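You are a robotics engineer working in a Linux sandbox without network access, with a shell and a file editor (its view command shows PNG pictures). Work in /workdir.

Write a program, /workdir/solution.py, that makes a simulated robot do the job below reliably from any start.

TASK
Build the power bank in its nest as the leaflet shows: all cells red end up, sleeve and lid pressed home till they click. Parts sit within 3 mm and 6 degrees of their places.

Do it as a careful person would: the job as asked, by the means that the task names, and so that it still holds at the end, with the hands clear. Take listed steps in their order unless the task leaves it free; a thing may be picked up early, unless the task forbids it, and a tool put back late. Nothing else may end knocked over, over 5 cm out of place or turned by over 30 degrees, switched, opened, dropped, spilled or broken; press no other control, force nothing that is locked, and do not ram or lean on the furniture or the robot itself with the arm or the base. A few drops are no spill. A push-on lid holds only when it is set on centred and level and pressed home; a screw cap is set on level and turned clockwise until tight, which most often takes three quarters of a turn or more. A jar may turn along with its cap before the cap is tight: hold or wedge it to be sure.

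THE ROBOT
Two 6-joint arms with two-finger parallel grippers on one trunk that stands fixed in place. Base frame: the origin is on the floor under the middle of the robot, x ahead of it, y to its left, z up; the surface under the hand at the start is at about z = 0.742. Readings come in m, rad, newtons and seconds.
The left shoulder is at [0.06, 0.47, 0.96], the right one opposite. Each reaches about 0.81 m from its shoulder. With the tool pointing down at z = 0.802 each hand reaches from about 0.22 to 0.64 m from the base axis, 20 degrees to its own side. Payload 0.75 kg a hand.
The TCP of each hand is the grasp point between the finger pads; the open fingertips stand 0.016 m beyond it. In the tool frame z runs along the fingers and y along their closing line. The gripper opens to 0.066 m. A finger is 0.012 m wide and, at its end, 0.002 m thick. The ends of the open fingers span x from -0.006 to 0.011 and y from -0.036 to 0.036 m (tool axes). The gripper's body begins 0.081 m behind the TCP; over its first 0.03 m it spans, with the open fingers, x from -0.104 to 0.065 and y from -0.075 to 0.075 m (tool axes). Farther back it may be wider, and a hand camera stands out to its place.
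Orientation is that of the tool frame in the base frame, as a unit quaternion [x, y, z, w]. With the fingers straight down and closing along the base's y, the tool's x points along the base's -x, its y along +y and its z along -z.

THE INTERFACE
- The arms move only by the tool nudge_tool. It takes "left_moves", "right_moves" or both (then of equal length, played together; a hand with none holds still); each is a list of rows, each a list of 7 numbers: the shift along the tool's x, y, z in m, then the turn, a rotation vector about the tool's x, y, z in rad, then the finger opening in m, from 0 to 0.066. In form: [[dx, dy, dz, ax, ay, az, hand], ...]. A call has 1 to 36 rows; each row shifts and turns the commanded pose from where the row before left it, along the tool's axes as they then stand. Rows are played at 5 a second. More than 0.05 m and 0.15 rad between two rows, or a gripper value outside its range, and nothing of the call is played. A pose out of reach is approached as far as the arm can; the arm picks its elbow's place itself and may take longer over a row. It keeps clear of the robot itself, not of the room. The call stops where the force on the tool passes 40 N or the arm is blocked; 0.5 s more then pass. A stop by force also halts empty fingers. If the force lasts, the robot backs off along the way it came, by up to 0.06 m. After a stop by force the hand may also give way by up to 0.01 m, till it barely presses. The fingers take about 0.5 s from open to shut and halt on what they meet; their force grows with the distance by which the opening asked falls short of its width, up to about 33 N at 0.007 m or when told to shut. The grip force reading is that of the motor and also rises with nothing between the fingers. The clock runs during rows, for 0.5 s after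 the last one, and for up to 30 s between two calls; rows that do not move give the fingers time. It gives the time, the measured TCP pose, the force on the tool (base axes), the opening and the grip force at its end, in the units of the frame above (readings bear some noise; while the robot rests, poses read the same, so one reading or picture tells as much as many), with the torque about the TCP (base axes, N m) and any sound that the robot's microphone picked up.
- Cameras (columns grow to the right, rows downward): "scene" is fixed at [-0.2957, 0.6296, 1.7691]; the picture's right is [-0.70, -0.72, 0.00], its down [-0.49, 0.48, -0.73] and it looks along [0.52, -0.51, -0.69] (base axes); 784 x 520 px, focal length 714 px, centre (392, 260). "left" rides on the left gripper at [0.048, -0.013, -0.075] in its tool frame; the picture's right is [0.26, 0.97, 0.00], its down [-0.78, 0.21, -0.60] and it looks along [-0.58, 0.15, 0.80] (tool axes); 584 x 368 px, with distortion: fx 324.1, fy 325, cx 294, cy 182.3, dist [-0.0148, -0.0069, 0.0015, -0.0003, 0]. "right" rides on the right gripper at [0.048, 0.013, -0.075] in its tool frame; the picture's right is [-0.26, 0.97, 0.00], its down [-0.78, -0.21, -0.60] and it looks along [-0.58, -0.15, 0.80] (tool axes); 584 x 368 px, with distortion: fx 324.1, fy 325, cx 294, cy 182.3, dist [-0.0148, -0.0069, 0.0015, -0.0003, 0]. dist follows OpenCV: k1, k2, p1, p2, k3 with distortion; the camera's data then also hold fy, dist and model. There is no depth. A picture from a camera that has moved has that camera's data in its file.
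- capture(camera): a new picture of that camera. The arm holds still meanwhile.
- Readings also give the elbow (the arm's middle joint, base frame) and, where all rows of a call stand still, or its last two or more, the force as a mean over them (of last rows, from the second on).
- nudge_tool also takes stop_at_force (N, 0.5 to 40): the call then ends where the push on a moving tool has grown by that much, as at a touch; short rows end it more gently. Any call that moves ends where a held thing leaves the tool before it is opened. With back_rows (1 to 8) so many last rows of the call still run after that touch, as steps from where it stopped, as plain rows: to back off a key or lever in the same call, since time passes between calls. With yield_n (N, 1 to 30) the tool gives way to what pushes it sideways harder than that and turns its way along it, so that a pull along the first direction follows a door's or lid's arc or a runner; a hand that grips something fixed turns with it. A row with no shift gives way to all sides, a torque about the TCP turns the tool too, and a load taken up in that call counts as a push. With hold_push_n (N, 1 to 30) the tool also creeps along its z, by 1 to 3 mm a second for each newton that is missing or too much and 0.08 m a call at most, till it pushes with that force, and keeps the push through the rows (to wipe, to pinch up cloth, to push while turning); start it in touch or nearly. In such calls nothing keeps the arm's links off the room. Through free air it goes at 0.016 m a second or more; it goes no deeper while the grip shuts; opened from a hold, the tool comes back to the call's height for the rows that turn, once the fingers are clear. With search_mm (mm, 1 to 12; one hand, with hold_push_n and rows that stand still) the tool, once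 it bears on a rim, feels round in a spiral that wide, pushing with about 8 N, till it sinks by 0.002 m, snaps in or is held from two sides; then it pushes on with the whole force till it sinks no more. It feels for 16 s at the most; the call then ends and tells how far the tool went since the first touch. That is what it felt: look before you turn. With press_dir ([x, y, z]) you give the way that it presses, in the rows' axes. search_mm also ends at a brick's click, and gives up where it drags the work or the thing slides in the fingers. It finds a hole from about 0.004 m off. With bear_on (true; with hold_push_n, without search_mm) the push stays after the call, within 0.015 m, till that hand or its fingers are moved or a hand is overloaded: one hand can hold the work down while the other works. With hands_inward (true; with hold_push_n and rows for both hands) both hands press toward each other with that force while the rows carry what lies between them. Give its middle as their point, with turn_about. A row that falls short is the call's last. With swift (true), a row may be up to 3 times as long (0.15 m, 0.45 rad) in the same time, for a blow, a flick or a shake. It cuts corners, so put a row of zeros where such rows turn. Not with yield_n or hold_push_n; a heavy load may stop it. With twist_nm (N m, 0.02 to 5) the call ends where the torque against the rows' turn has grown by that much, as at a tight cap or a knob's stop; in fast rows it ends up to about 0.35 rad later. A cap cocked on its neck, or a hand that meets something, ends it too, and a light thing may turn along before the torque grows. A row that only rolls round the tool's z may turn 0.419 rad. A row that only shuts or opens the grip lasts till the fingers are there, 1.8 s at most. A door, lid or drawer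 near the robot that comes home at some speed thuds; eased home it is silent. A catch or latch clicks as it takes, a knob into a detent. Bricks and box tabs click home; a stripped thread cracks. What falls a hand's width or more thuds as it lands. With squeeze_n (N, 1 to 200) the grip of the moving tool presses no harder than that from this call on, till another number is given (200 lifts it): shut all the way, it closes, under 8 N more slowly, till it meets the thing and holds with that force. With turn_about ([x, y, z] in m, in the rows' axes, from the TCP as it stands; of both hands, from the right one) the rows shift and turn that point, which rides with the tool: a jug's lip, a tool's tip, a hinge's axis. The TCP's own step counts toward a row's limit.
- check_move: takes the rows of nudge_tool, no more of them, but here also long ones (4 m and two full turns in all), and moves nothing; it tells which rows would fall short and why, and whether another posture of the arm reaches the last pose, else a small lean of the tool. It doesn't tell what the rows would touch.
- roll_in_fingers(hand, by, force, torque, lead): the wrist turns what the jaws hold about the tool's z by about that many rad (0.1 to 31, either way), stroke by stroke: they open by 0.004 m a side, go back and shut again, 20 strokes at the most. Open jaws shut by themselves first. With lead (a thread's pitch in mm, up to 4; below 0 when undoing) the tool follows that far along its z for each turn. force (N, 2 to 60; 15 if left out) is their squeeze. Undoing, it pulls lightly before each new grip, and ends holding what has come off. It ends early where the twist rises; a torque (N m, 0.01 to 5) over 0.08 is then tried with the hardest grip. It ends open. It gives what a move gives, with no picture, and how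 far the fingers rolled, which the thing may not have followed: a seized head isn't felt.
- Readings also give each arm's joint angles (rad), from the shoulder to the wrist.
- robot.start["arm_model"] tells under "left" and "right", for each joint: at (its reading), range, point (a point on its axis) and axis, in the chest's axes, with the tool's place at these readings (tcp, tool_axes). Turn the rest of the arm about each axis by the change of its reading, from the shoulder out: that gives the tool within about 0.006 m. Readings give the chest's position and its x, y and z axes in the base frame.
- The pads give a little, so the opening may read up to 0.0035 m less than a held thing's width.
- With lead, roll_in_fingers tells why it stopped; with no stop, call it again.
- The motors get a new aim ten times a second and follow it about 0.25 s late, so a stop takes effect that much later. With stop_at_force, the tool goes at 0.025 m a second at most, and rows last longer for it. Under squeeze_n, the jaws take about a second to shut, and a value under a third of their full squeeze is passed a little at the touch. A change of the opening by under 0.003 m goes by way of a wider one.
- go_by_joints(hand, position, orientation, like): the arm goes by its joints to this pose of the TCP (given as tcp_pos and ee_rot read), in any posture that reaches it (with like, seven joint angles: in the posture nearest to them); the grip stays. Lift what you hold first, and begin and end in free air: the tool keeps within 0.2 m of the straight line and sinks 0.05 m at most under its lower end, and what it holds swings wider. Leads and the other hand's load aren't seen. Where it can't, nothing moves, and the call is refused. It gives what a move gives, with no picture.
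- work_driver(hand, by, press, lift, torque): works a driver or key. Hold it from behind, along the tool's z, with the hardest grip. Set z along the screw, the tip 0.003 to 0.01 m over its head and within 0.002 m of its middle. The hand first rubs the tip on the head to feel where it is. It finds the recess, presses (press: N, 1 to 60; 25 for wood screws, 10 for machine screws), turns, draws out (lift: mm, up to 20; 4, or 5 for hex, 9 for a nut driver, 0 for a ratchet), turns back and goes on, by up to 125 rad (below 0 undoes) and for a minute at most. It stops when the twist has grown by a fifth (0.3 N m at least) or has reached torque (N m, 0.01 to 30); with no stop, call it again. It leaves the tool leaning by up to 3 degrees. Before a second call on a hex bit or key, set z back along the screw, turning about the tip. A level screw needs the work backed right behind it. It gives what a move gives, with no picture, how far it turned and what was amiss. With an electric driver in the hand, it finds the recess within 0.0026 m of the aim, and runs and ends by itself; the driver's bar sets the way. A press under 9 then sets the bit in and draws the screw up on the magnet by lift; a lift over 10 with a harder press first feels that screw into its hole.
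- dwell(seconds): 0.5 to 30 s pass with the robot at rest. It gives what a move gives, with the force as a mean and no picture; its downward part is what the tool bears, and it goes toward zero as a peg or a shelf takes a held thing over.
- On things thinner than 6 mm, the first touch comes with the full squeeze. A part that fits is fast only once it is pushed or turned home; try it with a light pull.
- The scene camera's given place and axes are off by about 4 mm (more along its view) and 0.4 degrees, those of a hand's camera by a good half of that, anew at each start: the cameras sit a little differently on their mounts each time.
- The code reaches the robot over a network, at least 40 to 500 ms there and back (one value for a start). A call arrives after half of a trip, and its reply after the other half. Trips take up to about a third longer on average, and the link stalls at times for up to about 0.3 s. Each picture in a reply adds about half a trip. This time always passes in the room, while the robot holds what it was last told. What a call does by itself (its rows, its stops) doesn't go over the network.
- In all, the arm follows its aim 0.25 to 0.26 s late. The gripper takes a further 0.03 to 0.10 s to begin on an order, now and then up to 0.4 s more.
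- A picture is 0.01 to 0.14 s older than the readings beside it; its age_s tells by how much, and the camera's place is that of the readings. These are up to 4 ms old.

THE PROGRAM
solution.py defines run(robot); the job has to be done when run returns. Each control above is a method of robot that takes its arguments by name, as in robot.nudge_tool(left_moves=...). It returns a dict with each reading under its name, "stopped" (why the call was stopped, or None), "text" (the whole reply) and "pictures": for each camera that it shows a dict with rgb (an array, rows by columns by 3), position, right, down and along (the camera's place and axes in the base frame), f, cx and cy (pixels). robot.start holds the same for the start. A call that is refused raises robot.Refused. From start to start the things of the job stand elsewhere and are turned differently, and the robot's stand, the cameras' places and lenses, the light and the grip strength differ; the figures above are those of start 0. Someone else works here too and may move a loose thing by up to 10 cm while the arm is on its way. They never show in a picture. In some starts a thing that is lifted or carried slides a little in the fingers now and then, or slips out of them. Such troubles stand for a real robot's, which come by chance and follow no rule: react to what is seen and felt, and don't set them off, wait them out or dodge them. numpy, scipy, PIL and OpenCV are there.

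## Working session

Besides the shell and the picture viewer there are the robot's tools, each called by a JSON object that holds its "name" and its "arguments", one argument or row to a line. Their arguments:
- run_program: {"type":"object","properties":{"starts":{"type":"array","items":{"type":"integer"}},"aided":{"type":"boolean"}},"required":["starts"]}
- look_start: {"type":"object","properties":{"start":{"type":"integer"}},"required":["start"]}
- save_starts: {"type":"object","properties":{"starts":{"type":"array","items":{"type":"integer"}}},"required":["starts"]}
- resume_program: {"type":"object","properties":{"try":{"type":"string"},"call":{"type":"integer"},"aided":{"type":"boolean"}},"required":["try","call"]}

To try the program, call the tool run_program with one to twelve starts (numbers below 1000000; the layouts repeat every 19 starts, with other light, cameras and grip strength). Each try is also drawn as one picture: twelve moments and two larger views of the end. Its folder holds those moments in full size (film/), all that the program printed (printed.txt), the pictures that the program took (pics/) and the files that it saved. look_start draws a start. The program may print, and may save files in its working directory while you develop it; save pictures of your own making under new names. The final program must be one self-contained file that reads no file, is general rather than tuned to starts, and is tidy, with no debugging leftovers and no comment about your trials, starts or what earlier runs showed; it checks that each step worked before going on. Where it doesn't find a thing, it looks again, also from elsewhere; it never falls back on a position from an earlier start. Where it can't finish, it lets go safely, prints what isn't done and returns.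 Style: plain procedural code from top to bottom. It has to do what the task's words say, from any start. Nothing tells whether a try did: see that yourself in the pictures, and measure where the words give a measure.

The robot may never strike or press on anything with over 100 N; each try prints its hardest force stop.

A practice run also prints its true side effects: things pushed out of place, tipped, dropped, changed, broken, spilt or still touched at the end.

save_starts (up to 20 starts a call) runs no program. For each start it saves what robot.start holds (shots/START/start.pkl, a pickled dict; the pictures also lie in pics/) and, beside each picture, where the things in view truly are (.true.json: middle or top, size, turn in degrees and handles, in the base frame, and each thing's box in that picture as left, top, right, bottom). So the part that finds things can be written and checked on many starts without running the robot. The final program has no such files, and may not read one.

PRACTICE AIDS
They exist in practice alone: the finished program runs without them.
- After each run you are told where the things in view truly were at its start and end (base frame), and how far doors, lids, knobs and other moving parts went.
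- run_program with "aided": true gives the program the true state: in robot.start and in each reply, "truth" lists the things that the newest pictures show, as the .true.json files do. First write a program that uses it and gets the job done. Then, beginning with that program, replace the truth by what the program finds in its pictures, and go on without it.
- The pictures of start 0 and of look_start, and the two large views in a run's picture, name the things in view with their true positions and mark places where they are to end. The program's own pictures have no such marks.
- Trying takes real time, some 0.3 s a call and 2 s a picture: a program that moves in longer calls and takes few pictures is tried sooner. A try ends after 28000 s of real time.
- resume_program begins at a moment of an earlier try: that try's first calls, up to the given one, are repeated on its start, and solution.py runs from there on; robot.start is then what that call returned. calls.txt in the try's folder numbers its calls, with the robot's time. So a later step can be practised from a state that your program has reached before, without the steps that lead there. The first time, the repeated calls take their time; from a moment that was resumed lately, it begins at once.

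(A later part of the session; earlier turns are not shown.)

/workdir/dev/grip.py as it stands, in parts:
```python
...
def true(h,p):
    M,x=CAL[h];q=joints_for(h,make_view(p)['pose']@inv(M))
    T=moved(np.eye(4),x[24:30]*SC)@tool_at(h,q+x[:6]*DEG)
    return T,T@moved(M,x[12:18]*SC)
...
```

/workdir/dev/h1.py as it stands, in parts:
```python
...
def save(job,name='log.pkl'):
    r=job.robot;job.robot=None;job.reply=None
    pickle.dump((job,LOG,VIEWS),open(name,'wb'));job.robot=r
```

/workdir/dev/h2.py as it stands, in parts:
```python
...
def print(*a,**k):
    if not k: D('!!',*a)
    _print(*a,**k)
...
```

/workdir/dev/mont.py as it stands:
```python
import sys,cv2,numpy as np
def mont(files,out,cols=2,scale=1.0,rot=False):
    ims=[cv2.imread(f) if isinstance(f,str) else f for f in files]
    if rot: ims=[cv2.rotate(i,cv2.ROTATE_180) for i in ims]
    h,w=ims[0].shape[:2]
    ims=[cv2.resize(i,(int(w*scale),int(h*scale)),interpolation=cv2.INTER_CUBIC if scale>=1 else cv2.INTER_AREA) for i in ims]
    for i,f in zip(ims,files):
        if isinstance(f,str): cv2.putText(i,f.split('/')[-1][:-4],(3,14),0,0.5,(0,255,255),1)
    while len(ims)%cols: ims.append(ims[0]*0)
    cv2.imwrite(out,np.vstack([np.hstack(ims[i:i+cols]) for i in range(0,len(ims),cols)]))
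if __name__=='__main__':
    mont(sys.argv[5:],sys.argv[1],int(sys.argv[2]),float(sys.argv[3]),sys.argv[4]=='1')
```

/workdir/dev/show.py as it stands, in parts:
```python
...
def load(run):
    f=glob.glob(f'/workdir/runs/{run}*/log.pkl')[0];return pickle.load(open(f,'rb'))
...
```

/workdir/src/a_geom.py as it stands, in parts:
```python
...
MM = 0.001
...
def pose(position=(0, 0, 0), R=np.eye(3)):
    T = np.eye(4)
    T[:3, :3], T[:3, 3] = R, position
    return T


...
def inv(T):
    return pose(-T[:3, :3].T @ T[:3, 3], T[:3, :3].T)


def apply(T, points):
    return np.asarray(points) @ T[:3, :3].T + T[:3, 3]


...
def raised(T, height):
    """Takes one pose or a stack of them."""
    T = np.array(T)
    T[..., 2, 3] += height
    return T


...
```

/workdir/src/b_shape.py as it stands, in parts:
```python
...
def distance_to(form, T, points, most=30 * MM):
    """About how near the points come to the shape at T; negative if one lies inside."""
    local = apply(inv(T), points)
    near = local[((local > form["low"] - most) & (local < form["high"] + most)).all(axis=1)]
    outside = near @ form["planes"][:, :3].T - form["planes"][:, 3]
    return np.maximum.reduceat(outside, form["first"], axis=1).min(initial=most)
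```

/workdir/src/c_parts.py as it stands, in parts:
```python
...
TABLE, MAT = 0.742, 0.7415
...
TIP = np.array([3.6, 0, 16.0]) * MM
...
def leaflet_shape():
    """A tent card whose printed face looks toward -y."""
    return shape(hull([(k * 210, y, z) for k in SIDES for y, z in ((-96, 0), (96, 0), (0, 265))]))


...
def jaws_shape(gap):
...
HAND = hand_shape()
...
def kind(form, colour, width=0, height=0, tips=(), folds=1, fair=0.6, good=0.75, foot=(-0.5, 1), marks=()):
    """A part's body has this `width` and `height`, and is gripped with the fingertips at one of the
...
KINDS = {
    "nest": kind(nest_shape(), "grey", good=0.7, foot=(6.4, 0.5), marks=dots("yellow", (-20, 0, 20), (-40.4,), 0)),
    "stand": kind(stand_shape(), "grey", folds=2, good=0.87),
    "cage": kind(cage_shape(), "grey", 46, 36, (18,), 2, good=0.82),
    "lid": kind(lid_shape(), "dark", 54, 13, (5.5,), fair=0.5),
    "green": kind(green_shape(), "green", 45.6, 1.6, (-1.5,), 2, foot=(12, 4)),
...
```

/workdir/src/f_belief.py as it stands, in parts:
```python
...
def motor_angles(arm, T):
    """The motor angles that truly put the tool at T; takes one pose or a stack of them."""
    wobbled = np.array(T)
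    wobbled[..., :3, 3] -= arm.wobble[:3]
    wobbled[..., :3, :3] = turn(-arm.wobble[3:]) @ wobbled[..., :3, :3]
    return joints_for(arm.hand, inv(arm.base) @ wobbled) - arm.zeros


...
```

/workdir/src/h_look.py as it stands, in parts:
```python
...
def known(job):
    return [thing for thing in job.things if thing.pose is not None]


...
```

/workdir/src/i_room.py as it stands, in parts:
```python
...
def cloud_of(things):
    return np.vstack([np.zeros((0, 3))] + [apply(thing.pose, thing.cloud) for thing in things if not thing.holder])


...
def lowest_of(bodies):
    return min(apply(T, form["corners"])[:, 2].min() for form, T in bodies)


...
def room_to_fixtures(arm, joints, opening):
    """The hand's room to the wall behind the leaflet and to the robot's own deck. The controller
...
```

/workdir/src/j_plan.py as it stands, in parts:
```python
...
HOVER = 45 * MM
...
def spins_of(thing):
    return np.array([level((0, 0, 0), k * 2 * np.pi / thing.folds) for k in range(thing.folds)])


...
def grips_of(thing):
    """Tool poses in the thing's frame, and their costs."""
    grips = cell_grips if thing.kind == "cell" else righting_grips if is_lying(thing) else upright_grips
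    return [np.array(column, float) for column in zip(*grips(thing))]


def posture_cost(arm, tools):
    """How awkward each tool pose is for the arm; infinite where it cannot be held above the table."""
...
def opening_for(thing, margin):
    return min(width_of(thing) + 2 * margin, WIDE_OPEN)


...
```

```bash
cd /workdir; grep -v "^\[[0-9]*\]        " runs/035_start13/dbg.txt | grep -n "way\|==\|!!\|LOSE\|FOUND" | cut -c1-170 | head -70; ls runs/035_start13 | head -40 | tr '\n' ' '; cat /tmp/t.py
```

```text
2:[7]   FOUND nest at 556.1 -104.3 746.7 yaw -90 tilt 0
3:[7]   FOUND cage at 440.6 195.4 781.4 yaw 77 tilt 1
4:[7]   FOUND cap at 437.1 -37.1 748.0 yaw 2 tilt 1
6:[9]   FOUND cell 5 at 483.4 129.8 744.7 yaw -179 tilt 105
7:[9]   FOUND cell 6 at 416.2 -131.1 774.0 yaw 10 tilt 0
9:[11]   FOUND stand at 550.2 186.0 752.8 yaw 90 tilt 0
11:[13]   FOUND cell 2 at 678.9 353.7 740.5 yaw 1 tilt 104
12:[13]   FOUND cell 3 at 547.2 168.7 781.1 yaw 3 tilt 0
13:[13]   FOUND cell 4 at 598.6 191.9 777.5 yaw 10 tilt 0
17:[20]   FOUND lid at 442.7 -288.3 747.9 yaw -115 tilt 0
18:[20]   FOUND blue at 563.6 -356.9 757.6 yaw 88 tilt 0
19:[20]   FOUND cell 1 at 595.6 -32.3 752.1 yaw -0 tilt 90
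20:[20]   FOUND button at 489.6 -207.1 747.1 yaw 4 tilt 0
22:[22]   LOSE cell 5 at 483.7 129.9 744.7 yaw -179 tilt 105
23:[22]   FOUND cell 5 at 473.9 140.2 755.4 yaw -140 tilt 92
25:[24]   FOUND green at 565.8 -254.8 756.6 yaw 87 tilt 1
26:[24]   FOUND red at 559.7 -455.3 757.7 yaw -93 tilt 0
27:[24]   FOUND sleeve at 445.1 -431.2 781.0 yaw 79 tilt 1
39:[39]   LOSE cell 2 at 676.4 351.0 741.8 yaw 1 tilt 104
42:[41]   LOSE cell 5 at 474.2 140.7 755.4 yaw -140 tilt 92
47:[45]   FOUND cell 5 at 657.9 350.6 748.2 yaw 1 tilt 91
52:[49]   FOUND cell 2 at 461.3 129.0 777.2 yaw 10 tilt 0
55:[51]   way cell 1  aside  None t 1.3
56:[51]   way cell 5  aside  left cost 15.6 final False tilt 20 camup True tip -3.8 0.0 57.4 lift 0 to 482.3 300.0 751.1 t 1.2
57:[51] == cell 5 at 657.4 350.3 745.4 yaw -179 tilt 88 left final False t 99
60:[56] !! Setback: the cell is not where it was.
63:[58]   LOSE cell 5 at 657.0 349.9 745.9 yaw -179 tilt 89
66:[60]   FOUND cell 5 at 739.8 342.6 750.1 yaw -20 tilt 91
69:[62]   way cell 1  aside  None t 1.4
70:[62]   way cell 5  aside  left cost 18.4 final False tilt 30 camup True tip -3.5 0.0 22.0 lift 0 to 477.9 316.1 751.1 t 1.3
71:[62] == cell 5 at 740.8 342.6 749.5 yaw -19 tilt 90 left final False t 123
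78:[75]   way cell 5 held aside  left cost 14.5 final False tilt 27 camup True tip -4.2 -0.1 19.6 lift 0 to 482.3 300.0 751.1 t 1.2
85:[95]   way cell 1  aside  None t 1.0
86:[95]   way cell 5  aside  left cost 3.5 final True tilt 50 camup True tip -3.0 0.8 53.4 lift 0 to 470.0 290.0 742.0 t 1.1
87:[95] == cell 5 at 451.6 294.5 750.3 yaw 153 tilt 91 left final True t 167
93:[121]   way cell 5 held aside  left cost 1.8 final True tilt 48 camup True tip -2.4 0.4 54.7 lift 0 to 470.0 290.0 742.0 t 1.2
100:[144]   way cell 1  aside  None t 1.1
101:[144]   way cap  seat  right cost 5.2 final True tilt 24 camup True tip -8.0 0.0 4.5 lift 0 to 554.0 -99.2 748.5 t 0.4
102:[144] == cap at 435.8 -31.2 748.5 yaw 1 tilt 1 right final True t 222
108:[158]   way cap held seat  right cost 5.3 final True tilt 23 camup True tip -7.3 -0.1 3.1 lift 0 to 554.0 -99.2 748.5 t 0.1
118:[182]   way cell 1  aside  None t 1.7
119:[182]   way green  seat  right cost 6.3 final True tilt 24 camup True tip 0.0 0.0 0.5 lift 13 to 554.0 -99.2 756.5 t 1.0
120:[182] == green at 567.5 -252.4 755.4 yaw 87 tilt 1 right final True t 274
126:[197]   way green held seat  right cost 5.1 final True tilt 24 camup True tip -0.1 -0.1 -0.4 lift 13 to 554.1 -99.2 756.4 t 0.1
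138:[224]   way cell 1  aside  None t 1.7
139:[224]   way cage  seat  left cost 16.8 final False tilt 16 camup True tip 0.0 0.0 19.4 lift 0 to 460.0 30.0 742.0 t 0.3
140:[224] == cage at 442.8 201.6 782.1 yaw 77 tilt 0 left final False t 316
146:[247]   way cage held seat  left cost 16.1 final False tilt 16 camup True tip 2.2 -0.1 18.1 lift 0 to 460.0 30.0 742.0 t 0.2
153:[269]   way cell 1  aside  None t 1.5
154:[269]   way cage  seat  right cost 5.0 final True tilt 28 camup True tip 0.0 0.0 20.3 lift 0 to 554.0 -99.8 758.1 t 0.2
155:[269] == cage at 460.6 31.3 782.3 yaw 91 tilt 0 right final True t 368
161:[289]   way cage held seat  right cost 3.2 final True tilt 28 camup True tip -0.3 0.0 19.7 lift 0 to 554.1 -99.8 758.1 t 0.1
171:[318]   way cell 1  seat  None t 2.3
172:[318]   way cell 1  seat  None t 2.4
173:[318]   way cell 2  seat  right cost 8.6 final True tilt 40 camup False tip 1.8 1.8 52.9 lift 10 to 543.8 -121.2 759.1 t 0.8
174:[318]   way cell 3  seat  left cost 10.7 final True tilt 50 camup True tip -0.0 -3.1 53.4 lift 10 to 543.7 -77.2 759.1 t 0.7
175:[318]   way cell 4  seat  left cost 10.9 final True tilt 50 camup True tip -0.0 -3.1 53.4 lift 10 to 543.7 -77.2 759.1 t 0.7
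176:[318]   way cell 5  seat  left cost 10.4 final True tilt 50 camup True tip 2.2 -2.2 53.4 lift 10 to 543.7 -77.2 759.1 t 0.7
177:[318]   way cell 6  seat  right cost 4.3 final True tilt 20 camup False tip -0.4 1.3 52.2 lift 10 to 543.8 -121.2 759.1 t 0.7
178:[318] == cell 6 at 415.3 -128.2 774.2 yaw 10 tilt 0 right final True t 424
184:[333]   way cell 6 held seat  right cost 3.5 final True tilt 19 camup False tip -0.3 0.4 52.4 lift 10 to 543.8 -121.0 759.1 t 0.7
194:[364]   way cell 1  seat  None t 2.4
195:[364]   way cell 1  seat  None t 2.4
196:[364]   way cell 2  seat  right cost 9.0 final True tilt 40 camup False tip 1.8 1.8 52.9 lift 10 to 565.4 -77.2 759.2 t 0.9
197:[364]   way cell 3  seat  left cost 10.7 final True tilt 50 camup True tip -0.0 -3.1 53.4 lift 10 to 543.4 -77.2 759.1 t 0.6
198:[364]   way cell 4  seat  left cost 10.9 final True tilt 50 camup True tip -0.0 -3.1 53.4 lift 10 to 543.4 -77.2 759.1 t 0.6
199:[364]   way cell 5  seat  left cost 10.4 final True tilt 50 camup True tip 2.2 -2.2 53.4 lift 10 to 543.4 -77.2 759.1 t 0.6
200:[364] == cell 2 at 460.7 131.3 774.9 yaw 10 tilt 1 right final True t 480
206:[382]   way cell 2 held seat  right cost 5.1 final True tilt 37 camup False tip 2.2 2.7 52.3 lift 10 to 565.4 -77.2 759.1 t 0.7
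223:[438]   way cell 1  seat  None t 2.7
calls.txt ck_0051.pkl ck_0056.pkl ck_0095.pkl ck_0144.pkl ck_0182.pkl ck_0224.pkl ck_0269.pkl ck_0318.pkl ck_0364.pkl ck_0438.pkl ck_0484.pkl ck_0519.pkl ck_0562.pkl ck_0597.pkl ck_0637.pkl ck_0644.pkl ck_0647.pkl ck_0650.pkl ck_0651.pkl dbg.txt film film.png log.pkl pics printed.txt solution.py import sys;sys.path.insert(0,'/workdir/dev')
from lib import *
import time
def loadck(f):
    job=pickle.load(open(f,'rb'))
    for t in job.things: vars(t).update(vars(KINDS.get(t.kind) or kind(leaflet_shape(),'pale')))
    return job
for r in ('033_start10','033_start6','033_start12','033_start16','033_start11','033_start9'):
    job=loadck(sorted(glob.glob(f'/workdir/runs/{r}/ck_*'))[0]);t0=time.time()
    print(r,job.mat.sum(),[(n,len(spots_for(job,job.named[n]))) for n in ('cap','cell 1','sleeve','green') if job.named[n].pose is not None],len(tip_overs(job,job.named['cap'])),'%.1f'%(time.time()-t0))
    leg=way_for(job,job.named['cap'],True);print('   ',leg and (leg.cost,leg.final,pose_at(leg.place)[:3,3]))
```

{"name": "look_start", "arguments": {
  "start": 13
}}

```text
t: 0.0
left_tcp_pos: [0.346, 0.0667, 1.0314]
left_ee_rot: [0.002, 1.0, 0.008, -0.005]
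left_wrist_force: [-0.8, 0.5, -0.2]
left_moment: [0.01, 0.01, -0.02]
left_opening: 0.066
left_finger_force: 0.1
left_joint angles: [0.955, 0.52, 0.0, 0.916, 0.0, 1.724, 0.949]
left_elbow: [0.176, 0.306, 1.191]
right_tcp_pos: [0.3592, -0.2121, 1.0148]
right_ee_rot: [-0.002, 1.0, -0.005, -0.006]
right_wrist_force: [-0.9, -0.3, -0.5]
right_moment: [0.02, -0.02, 0.02]
right_opening: 0.066
right_finger_force: 0.0
right_joint angles: [0.712, 0.138, 0.0, 1.548, 0.0, 1.471, 0.707]
right_elbow: [0.1358, -0.4049, 1.249]
chest position: [0.0, -0.0, 0.96]
chest axes: [[1.0, 0.0, 0.0], [0.0, 1.0, 0.0], [0.0, 0.0, 1.0]]
pictures: runs/038_start13/pics/000_scene.png, runs/038_start13/pics/000_right.png, runs/038_start13/pics/000_left.png
```

View /workdir/runs/038_start13/pics/000_scene.png

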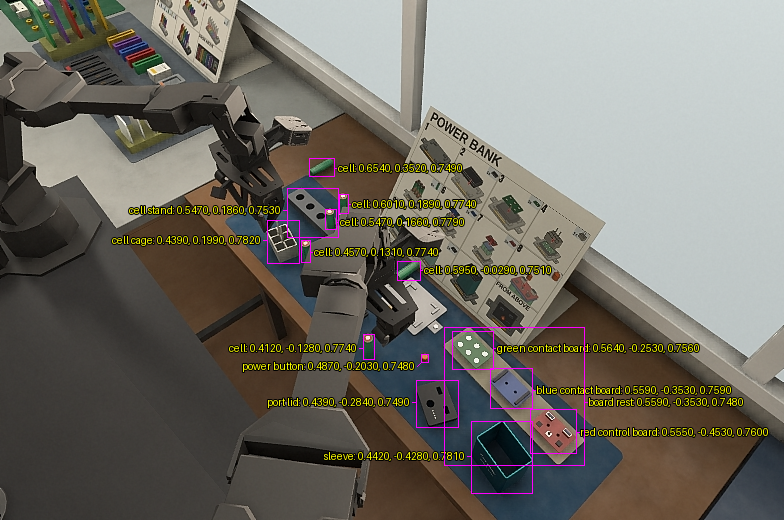

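```bash
cd /workdir; cat src/d_kin.py; cat src/m_search.py
```

```text
# ----------------------------------------------------------------------------
# Kinematics. Joints: waist, shoulder, elbow, forearm roll, wrist bend, wrist roll.
# ----------------------------------------------------------------------------

HANDS = ("left", "right")
SHOULDER = {"left": np.array([0.06, 0.47, 0.96]), "right": np.array([0.06, -0.47, 0.96])}
UPPER_ARM, FOREARM, WRIST_TO_TCP, ELBOW_CRANK = 0.30594, 0.3, 0.1997, 0.1974
LOWEST = np.array([-3.054, -1.815, 0.1974, -3.054, -1.832, -3.054])
HIGHEST = np.array([3.054, 1.2217, 3.106, 3.054, 2.199, 3.054])


def about_y(a):
    return np.array([[np.cos(a), 0, np.sin(a)], [0, 1, 0], [-np.sin(a), 0, np.cos(a)]])


def about_z(a):
    return np.array([[np.cos(a), -np.sin(a), 0], [np.sin(a), np.cos(a), 0], [0, 0, 1]])


def chain(hand, q):
    """The tool's pose, and each joint's axis with a point on it."""
    waist = about_z(q[0])
    elbow = SHOULDER[hand] + waist @ about_y(q[1] + ELBOW_CRANK) @ UP * UPPER_ARM
    forearm = waist @ about_y(q[1] + q[2])
    wrist = elbow + forearm[:, 2] * FOREARM
    bent = forearm @ about_z(q[3]) @ about_y(q[4])
    tool = pose(wrist + bent[:, 2] * WRIST_TO_TCP, bent @ about_z(q[5]))
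    axes = np.array([UP, waist[:, 1], waist[:, 1], forearm[:, 2], bent[:, 1], bent[:, 2]])
    return tool, axes, np.array([SHOULDER[hand], SHOULDER[hand], elbow, wrist, wrist, wrist])


def tool_at(hand, q):
    return chain(hand, q)[0]


def jacobian(hand, q):
    tool, axes, points = chain(hand, q)
    return tool, np.c_[np.cross(axes, tool[:3, 3] - points), axes].T


def joints_for(hand, T):
    """The joint angles for a tool pose or a stack of poses, elbow up; NaN where it is too far away."""
    x, y, z = np.moveaxis(T[..., :3, 3] - T[..., :3, 2] * WRIST_TO_TCP - SHOULDER[hand], -1, 0)
    bend = (x * x + y * y + z * z - UPPER_ARM ** 2 - FOREARM ** 2) / (2 * UPPER_ARM * FOREARM)
    bend = np.where(np.abs(bend) <= 1, np.arccos(np.clip(bend, -1, 1)), np.nan)
    lean = np.arctan2(np.hypot(x, y), z) - np.arctan2(FOREARM * np.sin(bend), UPPER_ARM + FOREARM * np.cos(bend))
    waist, pitch = np.arctan2(y, x), lean + bend
    cw, sw, cp, sp = np.cos(waist), np.sin(waist), np.cos(pitch), np.sin(pitch)
    forearm = np.array([[cw * cp, sw * cp, -sp], [-sw, cw, 0 * cw], [cw * sp, sw * sp, cp]])
    R = np.einsum("ij...,...jk->ik...", forearm, T[..., :3, :3])
    return np.stack([waist, lean - ELBOW_CRANK, bend + ELBOW_CRANK, np.arctan2(R[1, 2], R[0, 2]),
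                     np.arccos(np.clip(R[2, 2], -1, 1)), np.arctan2(R[2, 1], -R[2, 0])], axis=-1)


def joints_near(hand, q, T, angle_error):
    """Sharpens coarse joint angles by a reading of the tool's pose."""
    weight = np.repeat([1 / (0.05 * MM), 1 / angle_error], 3)
    for _ in range(2):
        tool, J = jacobian(hand, q)
        q = q + np.linalg.lstsq(np.r_[J * weight[:, None], np.eye(6) / 0.001],
                                np.r_[step_between(tool, T) * weight, np.zeros(6)], rcond=None)[0]
    return q


def joints_read(reply, hand):
    q = np.array(reply[hand + "_joint angles"])[[0, 1, 3, 4, 5, 6]] * ((-1, 1, 1, -1, 1, -1) if hand == "left" else 1)
    T = pose(reply[hand + "_tcp_pos"], Rotation.from_quat(reply[hand + "_ee_rot"]).as_matrix())
    return joints_near(hand, q, T, 0.001)
# ----------------------------------------------------------------------------
# Searching: where to point a camera, and what to conclude from what it shows.
# ----------------------------------------------------------------------------

FIRST_VIEWS = (  # the point looked at, heading and slant in degrees, and distance; for the left arm
    ((0.42, 0.10), -15, 33, 0.40), ((0.28, 0.08), -20, 18, 0.35), ((0.30, 0.34), 0, 15, 0.35),
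    ((0.43, 0.34), 0, 28, 0.37), ((0.59, 0.32), 0, 42, 0.42), ((0.60, 0.10), -10, 48, 0.55))


def loose_things(job):
    return [thing for thing in known(job) if thing.width and not thing.holder and not thing.built]


def is_sure(thing):
    """A thing is surely there once it has been seen from two directions."""
    return thing.ends_seen > 0 and (np.array(thing.sightings) @ thing.sightings[0]).min() < np.cos(10 * DEG)


def lose(job, thing):
    """Forgets where a thing is; the search for it will begin there."""
    near = np.exp(-(np.linalg.norm((GROUND - middle_of(thing))[..., :2], axis=2) / 0.12) ** 2)
    job.unseen = np.maximum(job.unseen * (0.25 if thing.fallen or is_sure(thing) else 1), 0.1 + near)
    job.mat &= near < 0.88
    thing.pose = thing.holder = None
    job.hints, job.followed = [], []


def unsettle(job, thing):
    """Has a thing looked for afresh from the side before anything relies on its place."""
    doubt(job, thing, free_axes(thing, thing.pose, (4, 4, 2), 3, 5))
    thing.sightings, thing.misses = thing.sightings[-1:], 0


def mistaken(job, view, thing, fit):
    """Whether the thing turned half round, or another of its colour and width, fits the picture better."""
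    blinds, spread = blinds_for(job, view, thing), at_rest(thing, thing.pose, 1.5, 1.5)
    rivals = [locate(view, other.form, thing.pose @ level((0, 0, 0), yaw), spread, blinds)
              for other in job.things if (other.colour, other.width) == (thing.colour, thing.width) and not other.built
              for yaw in (0, np.pi)[other is thing:3 - min(other.folds, 2)]]
    return any(rival.support > fit.support + 0.06 for rival in filter(None, rivals))


def note_ground(job, view):
    """Keeps the maps of where bare mat is, and of where nobody has looked yet or something new lies."""
    points = GROUND.reshape(-1, 3)
    blinds = [(form, T, 4 * MM) for form, T, _ in blinds_for(job, view)]
    away = np.linalg.norm(points - view.pose[:3, 3], axis=1)
    seen = unhidden(view, points, blinds) & (away < 0.5)
    bare = share_of(view, "mat", points[seen, None]) > 0.5
    job.unseen.flat[seen] = np.where(job.mat.flat[seen] & ~bare, 0.5, job.unseen.flat[seen] * away[seen] * 1.2)
    job.mat.flat[seen] = bare
    for thing in loose_things(job):
        if lies_flat(thing, thing.pose):
            job.mat.flat[hidden(thing.form, thing.pose, middle_of(thing) + 3 * UP, points, 8 * MM)] = True


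def take_stock(job, arm):
    """One picture of the table: confirms things, forgets those that are not there, and finds new ones."""
    things = [thing for thing in known(job) if thing.kind in ("nest", "stand")] + loose_things(job)
    view = look(job, arm, things)
    for thing in things:
        fit = view.fits[thing.name]
        if fit and fit.shown > 0.6 and in_range(view, thing, middle_of(thing)):
            if fit.counts and thing.width and thing.folds < ROUND and not is_lying(thing) and mistaken(job, view, thing, fit):
                thing.misses = 2
            elif fit.counts and fit.support > thing.good - 0.1:
                note_sighting(job, view, thing)
            elif fit.shown > 0.8 and not fit.counts and not thing.built:
                thing.misses += 1
        if thing.misses >= min(len(thing.sightings), 2):
            lose(job, thing)
    discover(job, view)
    note_ground(job, view)
    return view


def camera_toward(target, heading, slant, distance):
    """A camera pose that shows the target in the part of the picture that the fingers leave free."""
    ray = about_z(heading) @ about_y(np.pi - slant) @ UP
    return pose(target - distance * ray, about_z(heading) @ about_y(np.pi - slant - 17 * DEG) @ about_z(np.pi / 2))


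def face(job, target, distance, thing=None):
    """Takes a free hand to where its camera sees the target, from a direction not yet tried; gives its arm."""
    cameras = np.array([camera_toward(target, heading * DEG, slant * DEG, distance * farther)
                        for heading in range(0, 360, 20) for slant in (8, 22, 36, 50) for farther in (1, 1.3)])
    rays = unit(target - cameras[:, :3, 3])
    shunned = [ray for point, ray in job.faced[-30:] if size(point - target) < 0.04] + (thing.sightings if thing else [])
    costs = sum(3 * np.exp((rays @ ray - 1) / 0.03) for ray in shunned) + np.tile((0, 1), len(rays) // 2)
    if thing and (not thing.ends_seen or is_lying(thing) and thing.folds < ROUND):
        costs = costs + 5 * (np.abs(rays @ thing.pose[:3, 2]) < 0.5)
    options = []
    for arm in job.arms.values():
        tools = cameras @ inv(arm.mount)
        effort = 0.3 * np.linalg.norm(motor_angles(arm, tools) - arm.joints, axis=1) + posture_cost(arm, tools)
        options += [(cost, arm, tool, ray) for cost, tool, ray in zip(costs + effort, tools, rays)
                    if np.isfinite(cost) and not load_of(job, arm)]
    cloud, others = cloud_of(known(job)), [other for other in known(job) if other is not thing]
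    for _, arm, tool, ray in sorted(options, key=lambda option: option[0]):
        eye = (tool @ arm.mount)[:3, 3]
        if (not any(hidden(other.form, pose_of(other), eye, target[None] - 12 * MM * ray, 3 * MM) for other in others)
                and room_at(job, arm, motor_angles(arm, tool), cloud) > 25 * MM):
            job.faced.append((target, ray))
            arm.opening = WIDE_OPEN
            travel(job, arm, tool)
            return arm
    return None


def least_seen(job):
    """The patch of open table that most needs a look; on or near the mat, and rather where no mat showed."""
    points = GROUND.reshape(-1, 3)
    for thing in known(job):
        job.unseen.flat[hidden(thing.form, pose_of(thing), middle_of(thing) + 3 * UP, points, 4 * MM)] = 0
    beside_mat = cv2.distanceTransform(np.uint8(~job.mat), cv2.DIST_L2, 3) * PITCH
    aside = np.maximum(np.abs(GROUND[..., 1] - job.named["leaflet"].pose[1, 3]) - 0.4, 0)
    need = job.unseen ** 2 * (3 - 2 * job.mat) / (1 + (beside_mat / 0.06) ** 2 + (aside / 0.04) ** 2)
    inside = within_bounds(job, GROUND)
    return points[(cv2.GaussianBlur(need * inside, (0, 0), 2) * inside).argmax()]


def best_hint(job):
    """The most promising near miss of a thing that is still missing; each place is looked at twice at most."""
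    missing = {thing.kind for thing in job.things if thing.pose is None}
    hints = [hint for hint in job.hints
             if hint.thing.kind in missing and within_bounds(job, hint.pose[:3, 3])
             and sum(size(point - hint.pose[:3, 3]) < 0.04 for point in job.followed) < 2
             and not overlaps(job, hint.thing, hint.pose)]
    return max(hints, key=lambda hint: hint.promise + (hint.thing.kind == "stand"), default=None)


def look_at(job, target, distance, thing=None):
    with contextlib.suppress(Trouble):
        arm = face(job, target, distance, thing)
        if arm:
            take_stock(job, arm)


def search(job, most=40):
    """Looks round till every thing has been found and seen from two sides, with so many pictures at most.
    A part that stays missing is taken to have fallen. The cell stand is only in the way, so it is looked
    for only where there is a hint of it."""
    for count in range(most):
        for thing in job.things:
            thing.fallen |= count == 14 and thing.pose is None and thing.width > 0
        thing = next((thing for thing in known(job) if thing.kind in KINDS and not is_sure(thing)), None)
        missing, hint = any(thing.pose is None for thing in job.things if thing.kind != "stand"), best_hint(job)
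        if hint and (hint.thing.kind == "stand" or not thing and count % 3 < 2):
            job.followed.append(hint.pose[:3, 3])
            look_at(job, apply(hint.pose, hint.thing.form["middle"]), 0.17 + hint.thing.form["radius"])
        elif thing:
            sightings = len(thing.sightings)
            look_at(job, middle_of(thing), 0.17 + thing.form["radius"], thing)
            if thing.pose is not None and len(thing.sightings) == sightings:
                thing.misses += 0.5
                if thing.misses >= 1.5:
                    lose(job, thing)
        elif missing:
            target = least_seen(job)
            look_at(job, target + 5 * MM * UP, 0.28)
            job.unseen[np.linalg.norm(GROUND - target, axis=2) < 0.04] *= 0.5
        else:
            return


def survey(job):
    """A first look from high above the near edge of the table, where nothing tall can be in the way."""
    views = []
    for arm, side in zip(job.arms.values(), SIDES):
        for (x, y), heading, slant, distance in FIRST_VIEWS:
            camera = camera_toward(np.array([x, side * y, TABLE]), side * heading * DEG, slant * DEG, distance)
            with contextlib.suppress(Trouble):
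                travel(job, arm, camera @ inv(arm.mount))
            views.append(take_stock(job, arm))
    leaflet, T = job.named["leaflet"], find_leaflet(job, views)
    for thing in known(job):
        if hidden(leaflet.form, T, views[-1].pose[:3, 3], middle_of(thing)[None], -10 * MM) and not is_sure(thing):
            lose(job, thing)
    for arm in job.arms.values():
        arm.fence = T[0, 3] + 75 * MM
    if job.named["nest"].pose is None:
        believe(job, leaflet, T, spread_of(0, 0))
    else:
        believe_on(job, leaflet, job.named["nest"], inv(job.named["nest"].pose) @ T, spread_of(0, 0))
```

```bash
mkdir -p /workdir/dev && cd /workdir && cat > dev/ckl.py <<'E'
import sys;sys.path.insert(0,'/workdir/dev')
from lib import *
import time
def loadck(f):
    job=pickle.load(open(f,'rb'))
    vars(job).setdefault('popped',False)
    for t in job.things: vars(t).update(vars(KINDS.get(t.kind) or kind(leaflet_shape(),'pale')))
    return job
def why(job,t,top=8):
    grips,gc=grips_of(t);spins=spins_of(t);cloud=cloud_of(o for o in known(job) if o is not t)
    for arm in job.arms.values():
        tools=(t.pose@spins@grips[:,None]).reshape(-1,4,4);pc=posture_cost(arm,tools);pa=posture_cost(arm,raised(tools,HOVER))
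        ok=np.flatnonzero(np.isfinite(pc+pa));print(arm.hand,'reachable',len(ok),'of',len(tools),'(without hover)',np.isfinite(pc).sum())
        rows=[]
        for i in ok:
            tool=tools[i];op=opening_for(t,4*MM);jaws=jaws_shape(round(op/MM));q=motor_angles(arm,tool)
            r=(room_to_fixtures(arm,q,op),lowest_of([(jaws,tool)])-TABLE+2*MM,distance_to(HAND,tool,np.r_[cloud,apply(t.pose,t.cloud)])-3*MM,distance_to(jaws,tool,cloud))
            rows.append((min(r),i,r))
        for m,i,r in sorted(rows,reverse=True)[:top]:
            tool=tools[i];near=min((o for o in known(job) if o is not t),key=lambda o:min(distance_to(f,tool,cloud_of([o])) for f in (HAND,jaws_shape(round(op/MM)))))
            print('  ',np.round(np.array(r)*1e3,1),'cost %.1f'%pc[i],'z',np.round(tool[:3,2],2),'x',np.round(tool[:3,0],2),'tip',np.round(apply(inv(t.pose)@tool,TIP)*1e3),near.name)
E
cat > /tmp/a.py <<'E'
import sys;sys.path.insert(0,'/workdir/dev')
from ckl import *
job=loadck('/workdir/runs/035_start13/ck_0051.pkl');t=job.named['cell 1'];print(t.pose.round(3),job.named['leaflet'].pose.round(3),job.named['nest'].pose.round(3))
why(job,t)
E
python /tmp/a.py; grep -v "^\[[0-9]*\]        " runs/035_start3/dbg.txt | grep "way\|==\|!!\|LOSE\|FOUND" | tail -32 | cut -c1-150; ls runs/035_start3 | grep ck_ | tr '\n' ' '
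```

```text
[[ 0.01  0.01  1.    0.56]
 [ 0.    1.   -0.01 -0.03]
 [-1.    0.    0.01  0.75]
 [ 0.    0.    0.    1.  ]] [[-0.    1.   -0.    0.72]
 [-1.   -0.    0.   -0.11]
 [ 0.    0.    1.    0.74]
 [ 0.    0.    0.    1.  ]] [[-0.    1.   -0.    0.55]
 [-1.   -0.    0.   -0.1 ]
 [ 0.    0.    1.    0.75]
 [ 0.    0.    0.    1.  ]]
left reachable 0 of 3648 (without hover) 0
right reachable 11 of 3648 (without hover) 11
   [28.   1.1 23.6 -0.9] cost 2.1 z [ 0.51  0.22 -0.83] x [-0.86  0.14 -0.49] tip [ 3.  1. 22.] nest
   [28.   0.8 13.1 -1.4] cost 2.1 z [ 0.65  0.19 -0.74] x [-0.76  0.17 -0.63] tip [ 3.  1. 23.] nest
   [28.   1.1 11.3 -1.5] cost 2.0 z [ 0.51  0.22 -0.83] x [ 0.86 -0.14  0.49] tip [ 3.  1. 22.] nest
   [28.  -1.8  1.6 -0.2] cost 2.6 z [ 0.51  0.43 -0.75] x [-0.86  0.26 -0.44] tip [ 3.  2. 50.] nest
   [28.  -1.9  7.  -1.3] cost 2.5 z [ 0.51  0.43 -0.75] x [-0.86  0.26 -0.44] tip [ 3.  2. 40.] nest
   [28.  -1.9  5.  -2. ] cost 2.6 z [ 0.51  0.43 -0.75] x [ 0.86 -0.26  0.44] tip [ 3.  2. 40.] nest
   [28.  -1.6 12.3 -2.1] cost 1.9 z [ 0.35  0.47 -0.81] x [ 0.94 -0.18  0.3 ] tip [ 3.  2. 21.] nest
   [28.  -1.6 -1.  -2.1] cost 2.0 z [ 0.35  0.47 -0.81] x [-0.94  0.18 -0.3 ] tip [ 3.  2. 21.] nest
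[754] !! Setback: no way is found to take the cell to its place.
[757]   way cell 1  seat  None t 2.8
[757]   way cell 1  seat  None t 2.6
[757]   way cell 1  seat free None t 2.6
[757] == slide cell 1 at 678.5 232.2 751.4 yaw 3 tilt 89 2.2 39.9 0.0
[772]   LOSE cell 1 at 678.7 232.5 751.2 yaw 4 tilt 89
[772] !! Setback: no way is found to take the cell to its place.
[774]   FOUND cell 1 at 690.4 225.5 752.1 yaw 3 tilt 87
[776]   way cell 1  seat  None t 2.2
[776]   way cell 1  seat  None t 2.3
[776]   way cell 1  seat free None t 2.4
[776] !! Setback: no way is found to take the cell to its place.
[778]   way cell 1  seat  None t 2.4
[778]   way cell 1  seat  None t 2.3
[778]   way cell 1  seat free None t 2.1
[778] == slide cell 1 at 682.4 224.0 750.9 yaw -177 tilt 91 -14.3 37.3 0.0
[794]   LOSE cell 1 at 679.8 223.1 750.5 yaw -178 tilt 91
[794] !! Setback: no way is found to take the cell to its place.
[796]   FOUND cell 1 at 681.8 216.7 767.2 yaw -170 tilt 126
[798]   LOSE cell 1 at 681.8 216.7 767.2 yaw -170 tilt 126
[798]   FOUND cell 1 at 688.3 217.3 750.8 yaw -169 tilt 90
[800]   way cell 1  seat  None t 2.6
[800]   way cell 1  seat  None t 2.7
[800]   way cell 1  seat free None t 2.7
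[800] !! Setback: no way is found to take the cell to its place.
[802]   way cell 1  seat  None t 2.4
[802]   way cell 1  seat  None t 2.3
[802]   way cell 1  seat free None t 2.4
[802] == slide cell 1 at 697.3 217.0 755.8 yaw 8 tilt 100 -23.4 32.4 0.0
[802] !! Setback: the fingers cannot get at the cell.
[803] !! Not done: cell, blue, red, button, sleeve, lid.
[803] !! c6~ c2~ c2~ c2~ c3~ c3~ c1~ cap green cage cage c6 c2 c5 c3 c4 slide slide slide | calls 803 views 143 cpu 259
ck_0051.pkl ck_0082.pkl ck_0101.pkl ck_0160.pkl ck_0200.pkl ck_0235.pkl ck_0276.pkl ck_0281.pkl ck_0326.pkl ck_0361.pkl ck_0419.pkl ck_0472.pkl ck_0510.pkl ck_0561.pkl ck_0631.pkl ck_0676.pkl ck_0754.pkl ck_0772.pkl ck_0776.pkl ck_0794.pkl ck_0800.pkl ck_0802.pkl ck_0803.pkl 
```

```bash
cd /workdir; cat > /tmp/a.py <<'E'
import sys;sys.path.insert(0,'/workdir/dev')
from ckl import *
job=loadck('/workdir/runs/035_start3/ck_0676.pkl');t=job.named['cell 1'];print(t.pose.round(3),job.named['leaflet'].pose.round(3),job.named['nest'].pose.round(3))
why(job,t)
E
python /tmp/a.py; grep -v "^\[[0-9]*\]        " runs/035_start3/dbg.txt | grep "cell 1\|!!" | head -30 | cut -c1-150; python - <<'E'
import glob,json
for s in range(19):
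    fs=glob.glob(f'/workdir/shots/{s}/**/*scene*.true.json',recursive=True)
    if not fs: continue
    d=json.load(open(fs[0]))
    if s==13: print(json.dumps(d)[:900])
E
```

```text
[[ 0.02 -0.06  1.    0.65]
 [ 0.    1.    0.06  0.23]
 [-1.   -0.    0.02  0.75]
 [ 0.    0.    0.    1.  ]] [[-0.02  1.   -0.01  0.67]
 [-1.   -0.02 -0.   -0.03]
 [-0.    0.01  1.    0.74]
 [ 0.    0.    0.    1.  ]] [[-0.01  1.   -0.    0.51]
 [-1.   -0.01 -0.   -0.05]
 [-0.    0.    1.    0.75]
 [ 0.    0.    0.    1.  ]]
left reachable 33 of 3648 (without hover) 34
   [ 6.8 -1.   9.4 25.2] cost 2.1 z [ 0.54 -0.4  -0.74] x [-0.84 -0.3  -0.45] tip [ 3. -2. 50.] leaflet
   [ 8.5 -1.1 14.6 25.8] cost 1.6 z [ 0.39 -0.45 -0.81] x [-0.92 -0.23 -0.31] tip [ 3. -2. 21.] leaflet
   [16.8 -1.2  8.3 25.2] cost 2.1 z [ 0.54 -0.4  -0.74] x [-0.84 -0.3  -0.45] tip [ 3. -2. 40.] leaflet
   [-1.2 -0.8 11.  26.2] cost 2.1 z [ 0.54 -0.4  -0.74] x [-0.84 -0.3  -0.45] tip [ 3. -2. 58.] leaflet
   [28.  -1.5  9.7 24.1] cost 2.3 z [ 0.54 -0.4  -0.74] x [-0.84 -0.3  -0.45] tip [ 3. -2. 22.] stand
   [28.   2.  -4.3 19.4] cost 1.3 z [ 0.37 -0.22 -0.9 ] x [0.93 0.14 0.35] tip [ 4. -1. 21.] leaflet
   [ 6.4  2.  -4.3 17.8] cost 1.4 z [ 0.37 -0.22 -0.9 ] x [-0.93 -0.14 -0.35] tip [ 4. -1. 21.] leaflet
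   [28.   2.3 -5.3 20.8] cost 1.7 z [ 0.37 -0.22 -0.9 ] x [0.93 0.14 0.35] tip [ 4. -1. 39.] leaflet
right reachable 0 of 3648 (without hover) 0
[49]   FOUND cell 1 at 618.4 230.6 748.4 yaw 2 tilt 91
[50]   face 618.4 230.6 748.4 cell 1 left
[51]   look19l: nest? 1.00/0.1/0.7 stand 0.98/0.2/0.6 green 0.95/0.2/0.7 blue 0.80/0.2/0.8 red 0.98/0.2/0.7 cell 1 0.83/1.0/1.8 cell 3 0.78/0.6/0.7
[51]   way cell 1  aside  left cost 15.9 final False tilt 20 camup True tip -3.6 1.0 21.4 lift 0 to 442.3 240.0 751.1 t 2.1
[54]   look20r: nest 0.94/0.2/0.1 stand 1.00/0.2/0.2 cap 0.71/0.2/0.1 cell 1 0.67/0.4/1.2 cell 2 0.89/0.4/0.1 cell 3 0.80/0.9/0.2 cell 6 0.90/0.7/0.4
[57]   look21r: nest 0.92/0.3/0.0 stand? 1.00/0.1/0.0 cell 1 0.69/0.4/0.2 cell 2 0.95/0.4/0.1 cell 3 0.77/0.8/0.1 cell 6 0.91/0.9/0.3
[82]   way cell 1  aside  left cost 16.1 final False tilt 20 camup True tip -3.8 0.0 21.4 lift 0 to 442.3 240.0 751.1 t 2.0
[85]   look26l: cell 1 0.89/0.2/0.1 cell 2 0.98/0.4/0.6
[101] !! Setback: the left arm did not get there (stopped in row 7 (left hand): the held thing left the tool; the commanded pose is now the measured o
[109]   look28l: stand? 0.99/0.0/0.0 cell 1 0.90/0.6/0.8
[113]   look30l: cell 1 1.00/0.6/1.7 cell 2 0.69/1.0/1.3
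[113]   way cell 1  aside  left cost 16.0 final False tilt 20 camup True tip -3.6 1.0 21.4 lift 0 to 442.3 240.0 751.1 t 2.2
[115]   look31l: cell 1 0.88/0.2/0.7 cell 2 0.96/0.4/2.2
[118]   look32l: cell 1? 0.95/0.1/0.1 cell 2 0.92/0.5/0.2
[160]   way cell 1  aside  left cost 18.7 final False tilt 0 camup False tip -3.5 2.0 20.0 lift 0 to 417.9 316.1 751.1 t 2.3
[162]   look37l: stand 0.98/0.5/0.8 cage 0.91/0.3/0.1 cap 0.69/0.2/0.0 cell 1 0.96/0.6/2.4 cell 2 0.99/0.4/1.4 cell 5 0.80/0.7/0.2
[165]   look38l: stand 0.97/0.5/0.3 cage 0.62/0.2/0.2 cap? 0.61/0.1/0.1 cell 1 1.00/0.3/0.1 cell 2 0.84/1.0/0.2 cell 4 0.74/0.5/0.3 cell 5 0.75/0.7/1.
[200]   look42l: stand 0.98/0.5/1.2 cage 0.98/0.4/0.2 cap? 0.83/0.1/0.3 cell 1 0.80/1.0/0.5 cell 2 0.88/1.0/1.2 cell 5 0.89/1.0/1.0
[200]   way cell 1  aside  left cost 17.5 final False tilt 25 camup True tip -3.6 1.0 21.4 lift 0 to 472.3 220.0 751.1 t 2.1
[235]   way cell 1  aside  left cost 20.9 final False tilt 25 camup True tip -3.6 1.0 21.4 lift 0 to 422.3 40.0 751.1 t 2.7
[237]   look49l: stand 0.99/0.5/0.5 cap? 0.62/0.1/0.3 cell 1 0.87/0.7/0.3 cell 2 0.70/0.7/0.7 cell 3 0.99/0.4/2.3 cell 4 0.60/0.6/2.4 cell 5 0.81/0.8/
[240]   look50l: stand 0.98/0.5/0.2 cap 0.54/0.2/0.5 cell 1 0.80/0.4/0.1 cell 2 0.82/0.4/0.2 cell 3 0.87/1.0/0.3 cell 4 0.68/0.7/1.1 cell 5 0.90/0.4/0
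[276]   look54l: stand 0.99/0.5/0.3 cap 0.81/0.5/0.3 cell 1 0.75/0.4/0.9 cell 3 0.85/1.0/1.5 cell 4 0.87/0.8/3.9 cell 5 0.89/0.6/0.7
[276]   way cell 1  aside  left cost 20.6 final False tilt 20 camup False tip -3.6 1.0 21.4 lift 0 to 526.1 332.1 751.1 t 2.8
[276] == cell 1 at 618.5 230.7 750.6 yaw -176 tilt 90 left final False t 494
[278]   look55l: cell 1 0.95/0.8/1.5
[281]   look56l: cell 1? 0.09/1.0/0.0
[281] !! Setback: the cell is not where it was.
[282]   face 619.3 229.2 751.3 cell 1 left
[283]   look57l: nest 0.77/0.7/0.1 stand 0.97/0.5/0.4 green 0.62/1.0/0.7 blue 0.71/1.0/0.5 red? 0.52/0.9/0.4 sleeve? 0.56/1.0/0.2 cell 1? 0.42/1.0/0.1
{"time_s": 0.0, "things": [{"name": "bottom cap", "centre": [0.432, -0.032, 0.749], "size": [0.076, 0.054, 0.013], "yaw": -178.0, "tilt": 0, "foot_top_z": [0.742, 0.755]}, {"name": "green contact board", "centre": [0.564, -0.253, 0.756], "size": [0.068, 0.046, 0.003], "yaw": -93.0, "tilt": 0, "foot_top_z": [0.755, 0.758], "box": [452, 331, 493, 369]}, {"name": "cell cage", "centre": [0.439, 0.199, 0.782], "size": [0.068, 0.046, 0.08], "yaw": -103.0, "tilt": 0, "foot_top_z": [0.742, 0.822], "box": [267, 220, 299, 263]}, {"name": "cell", "centre": [0.654, 0.352, 0.749], "size": [0.018, 0.018, 0.065], "yaw": -89.0, "tilt": 90, "foot_top_z": [0.736, 0.762], "box": [309, 158, 334, 176]}, {"name": "cell", "centre": [0.601, 0.189, 0.774], "size": [0.018, 0.018, 0.065], "yaw": 24.0, "tilt": 0, "foot_top_z": [0.742, 0.807], "box": [339, 194, 348, 213]}, {"name": "cell", "centre": [0.457, 0.131, 0
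```

```bash
cd /workdir; ls runs/035_start13/pics | tr '\n' ' ' | cut -c1-600; python dev/show.py 035_start13 "[9,10,11]" 2 600; cat dev/show.py | head -30
```

```text
000_left.json 000_left.png 000_right.json 000_right.png 000_scene.json 000_scene.png 001_left.json 001_left.png 002_right.json 002_right.png 008_left.json 008_left.png 011_left.json 011_left.png 014_left.json 014_left.png 016_left.json 016_left.png 018_left.json 018_left.png 021_left.json 021_left.png 025_right.json 025_right.png 028_right.json 028_right.png 030_right.json 030_right.png 033_right.json 033_right.png 035_right.json 035_right.png 037_right.json 037_right.png 041_right.json 041_right.png 043_right.json 043_right.png 048_left.json 048_left.png 051_left.json 051_left.png 053_left.js
import sys
sys.path.insert(0,'/workdir/dev')
from lib import *
def load(run):
    f=glob.glob(f'/workdir/runs/{run}*/log.pkl')[0];return pickle.load(open(f,'rb'))
def show(run,idx,cols=3,px=580,names=None,crop=False):
    job,LOG,V=load(run)[:3];forms={**{k:x.form for k,x in KINDS.items()},**{t.name:t.form for t in job.things if t.kind not in KINDS or t.kind=="cell"}};ims=[]
    for i in idx:
        v=V[i]
        if hasattr(v,'jpg'): v.rgb=cv2.imdecode(v.jpg,1)
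        it=[(forms[n],v.poses[n]) for n in (names or v.fits) if n in v.poses]
        im=overlay(v,it,[(jaws_shape(round(v.gap/MM)),v.tool,0)],box=None if crop else 'all',px=px)
        cv2.putText(im,f'{i} {v.tag}',(3,14),0,.5,(0,255,255));ims.append(im)
    mont(ims,'/workdir/v/a.png',cols)
if __name__=='__main__':
    show(sys.argv[1],eval(sys.argv[2]),int(sys.argv[3]),int(sys.argv[4]),sys.argv[5].split(',') if len(sys.argv)>5 and sys.argv[5] else None,len(sys.argv)>6)
```

```bash
cd /workdir; python - <<'E'
from PIL import Image
a=[Image.open(f'runs/035_start13/pics/{n}.png').convert('RGB') for n in ('025_right','021_left')]
m=Image.new('RGB',(584*2,368));[m.paste(x,(584*i,0)) for i,x in enumerate(a)];m.save('v/a.png')
E
python - <<'E'
import glob,json
for s in range(19):
    fs=glob.glob(f'/workdir/shots/{s}/**/*.true.json',recursive=True)
    th={}
    for f in fs:
        for t in json.load(open(f))['things']: th[(t['name'],tuple(t['centre']))]=t
    n=[t for t in th.values() if 'nest' in t['name']]
    print(s,[t['centre'][:2] for t in n],[(t['centre'],t['yaw'],t['tilt']) for t in th.values() if t['name']=='cell' and t['tilt']>20])
E
```

```text
0 [] []
1 [] []
2 [] []
3 [] [([0.603, 0.346, 0.749], -93.0, 90), ([0.611, 0.234, 0.749], 93.0, 90), ([0.543, 0.017, 0.756], -103.0, 82)]
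4 [] []
5 [] []
6 [] []
7 [] [([0.554, 0.339, 0.749], 87.0, 90)]
8 [] []
9 [] []
10 [] []
11 [] []
12 [] []
13 [] [([0.654, 0.352, 0.749], -89.0, 90), ([0.595, -0.029, 0.751], -90.0, 90)]
14 [] [([0.56, 0.248, 0.749], 87.0, 90), ([0.412, 0.063, 0.756], -12.0, 81)]
15 [] []
16 [] []
17 [] [([0.414, -0.128, 0.751], -91.0, 90)]
18 [] []
```

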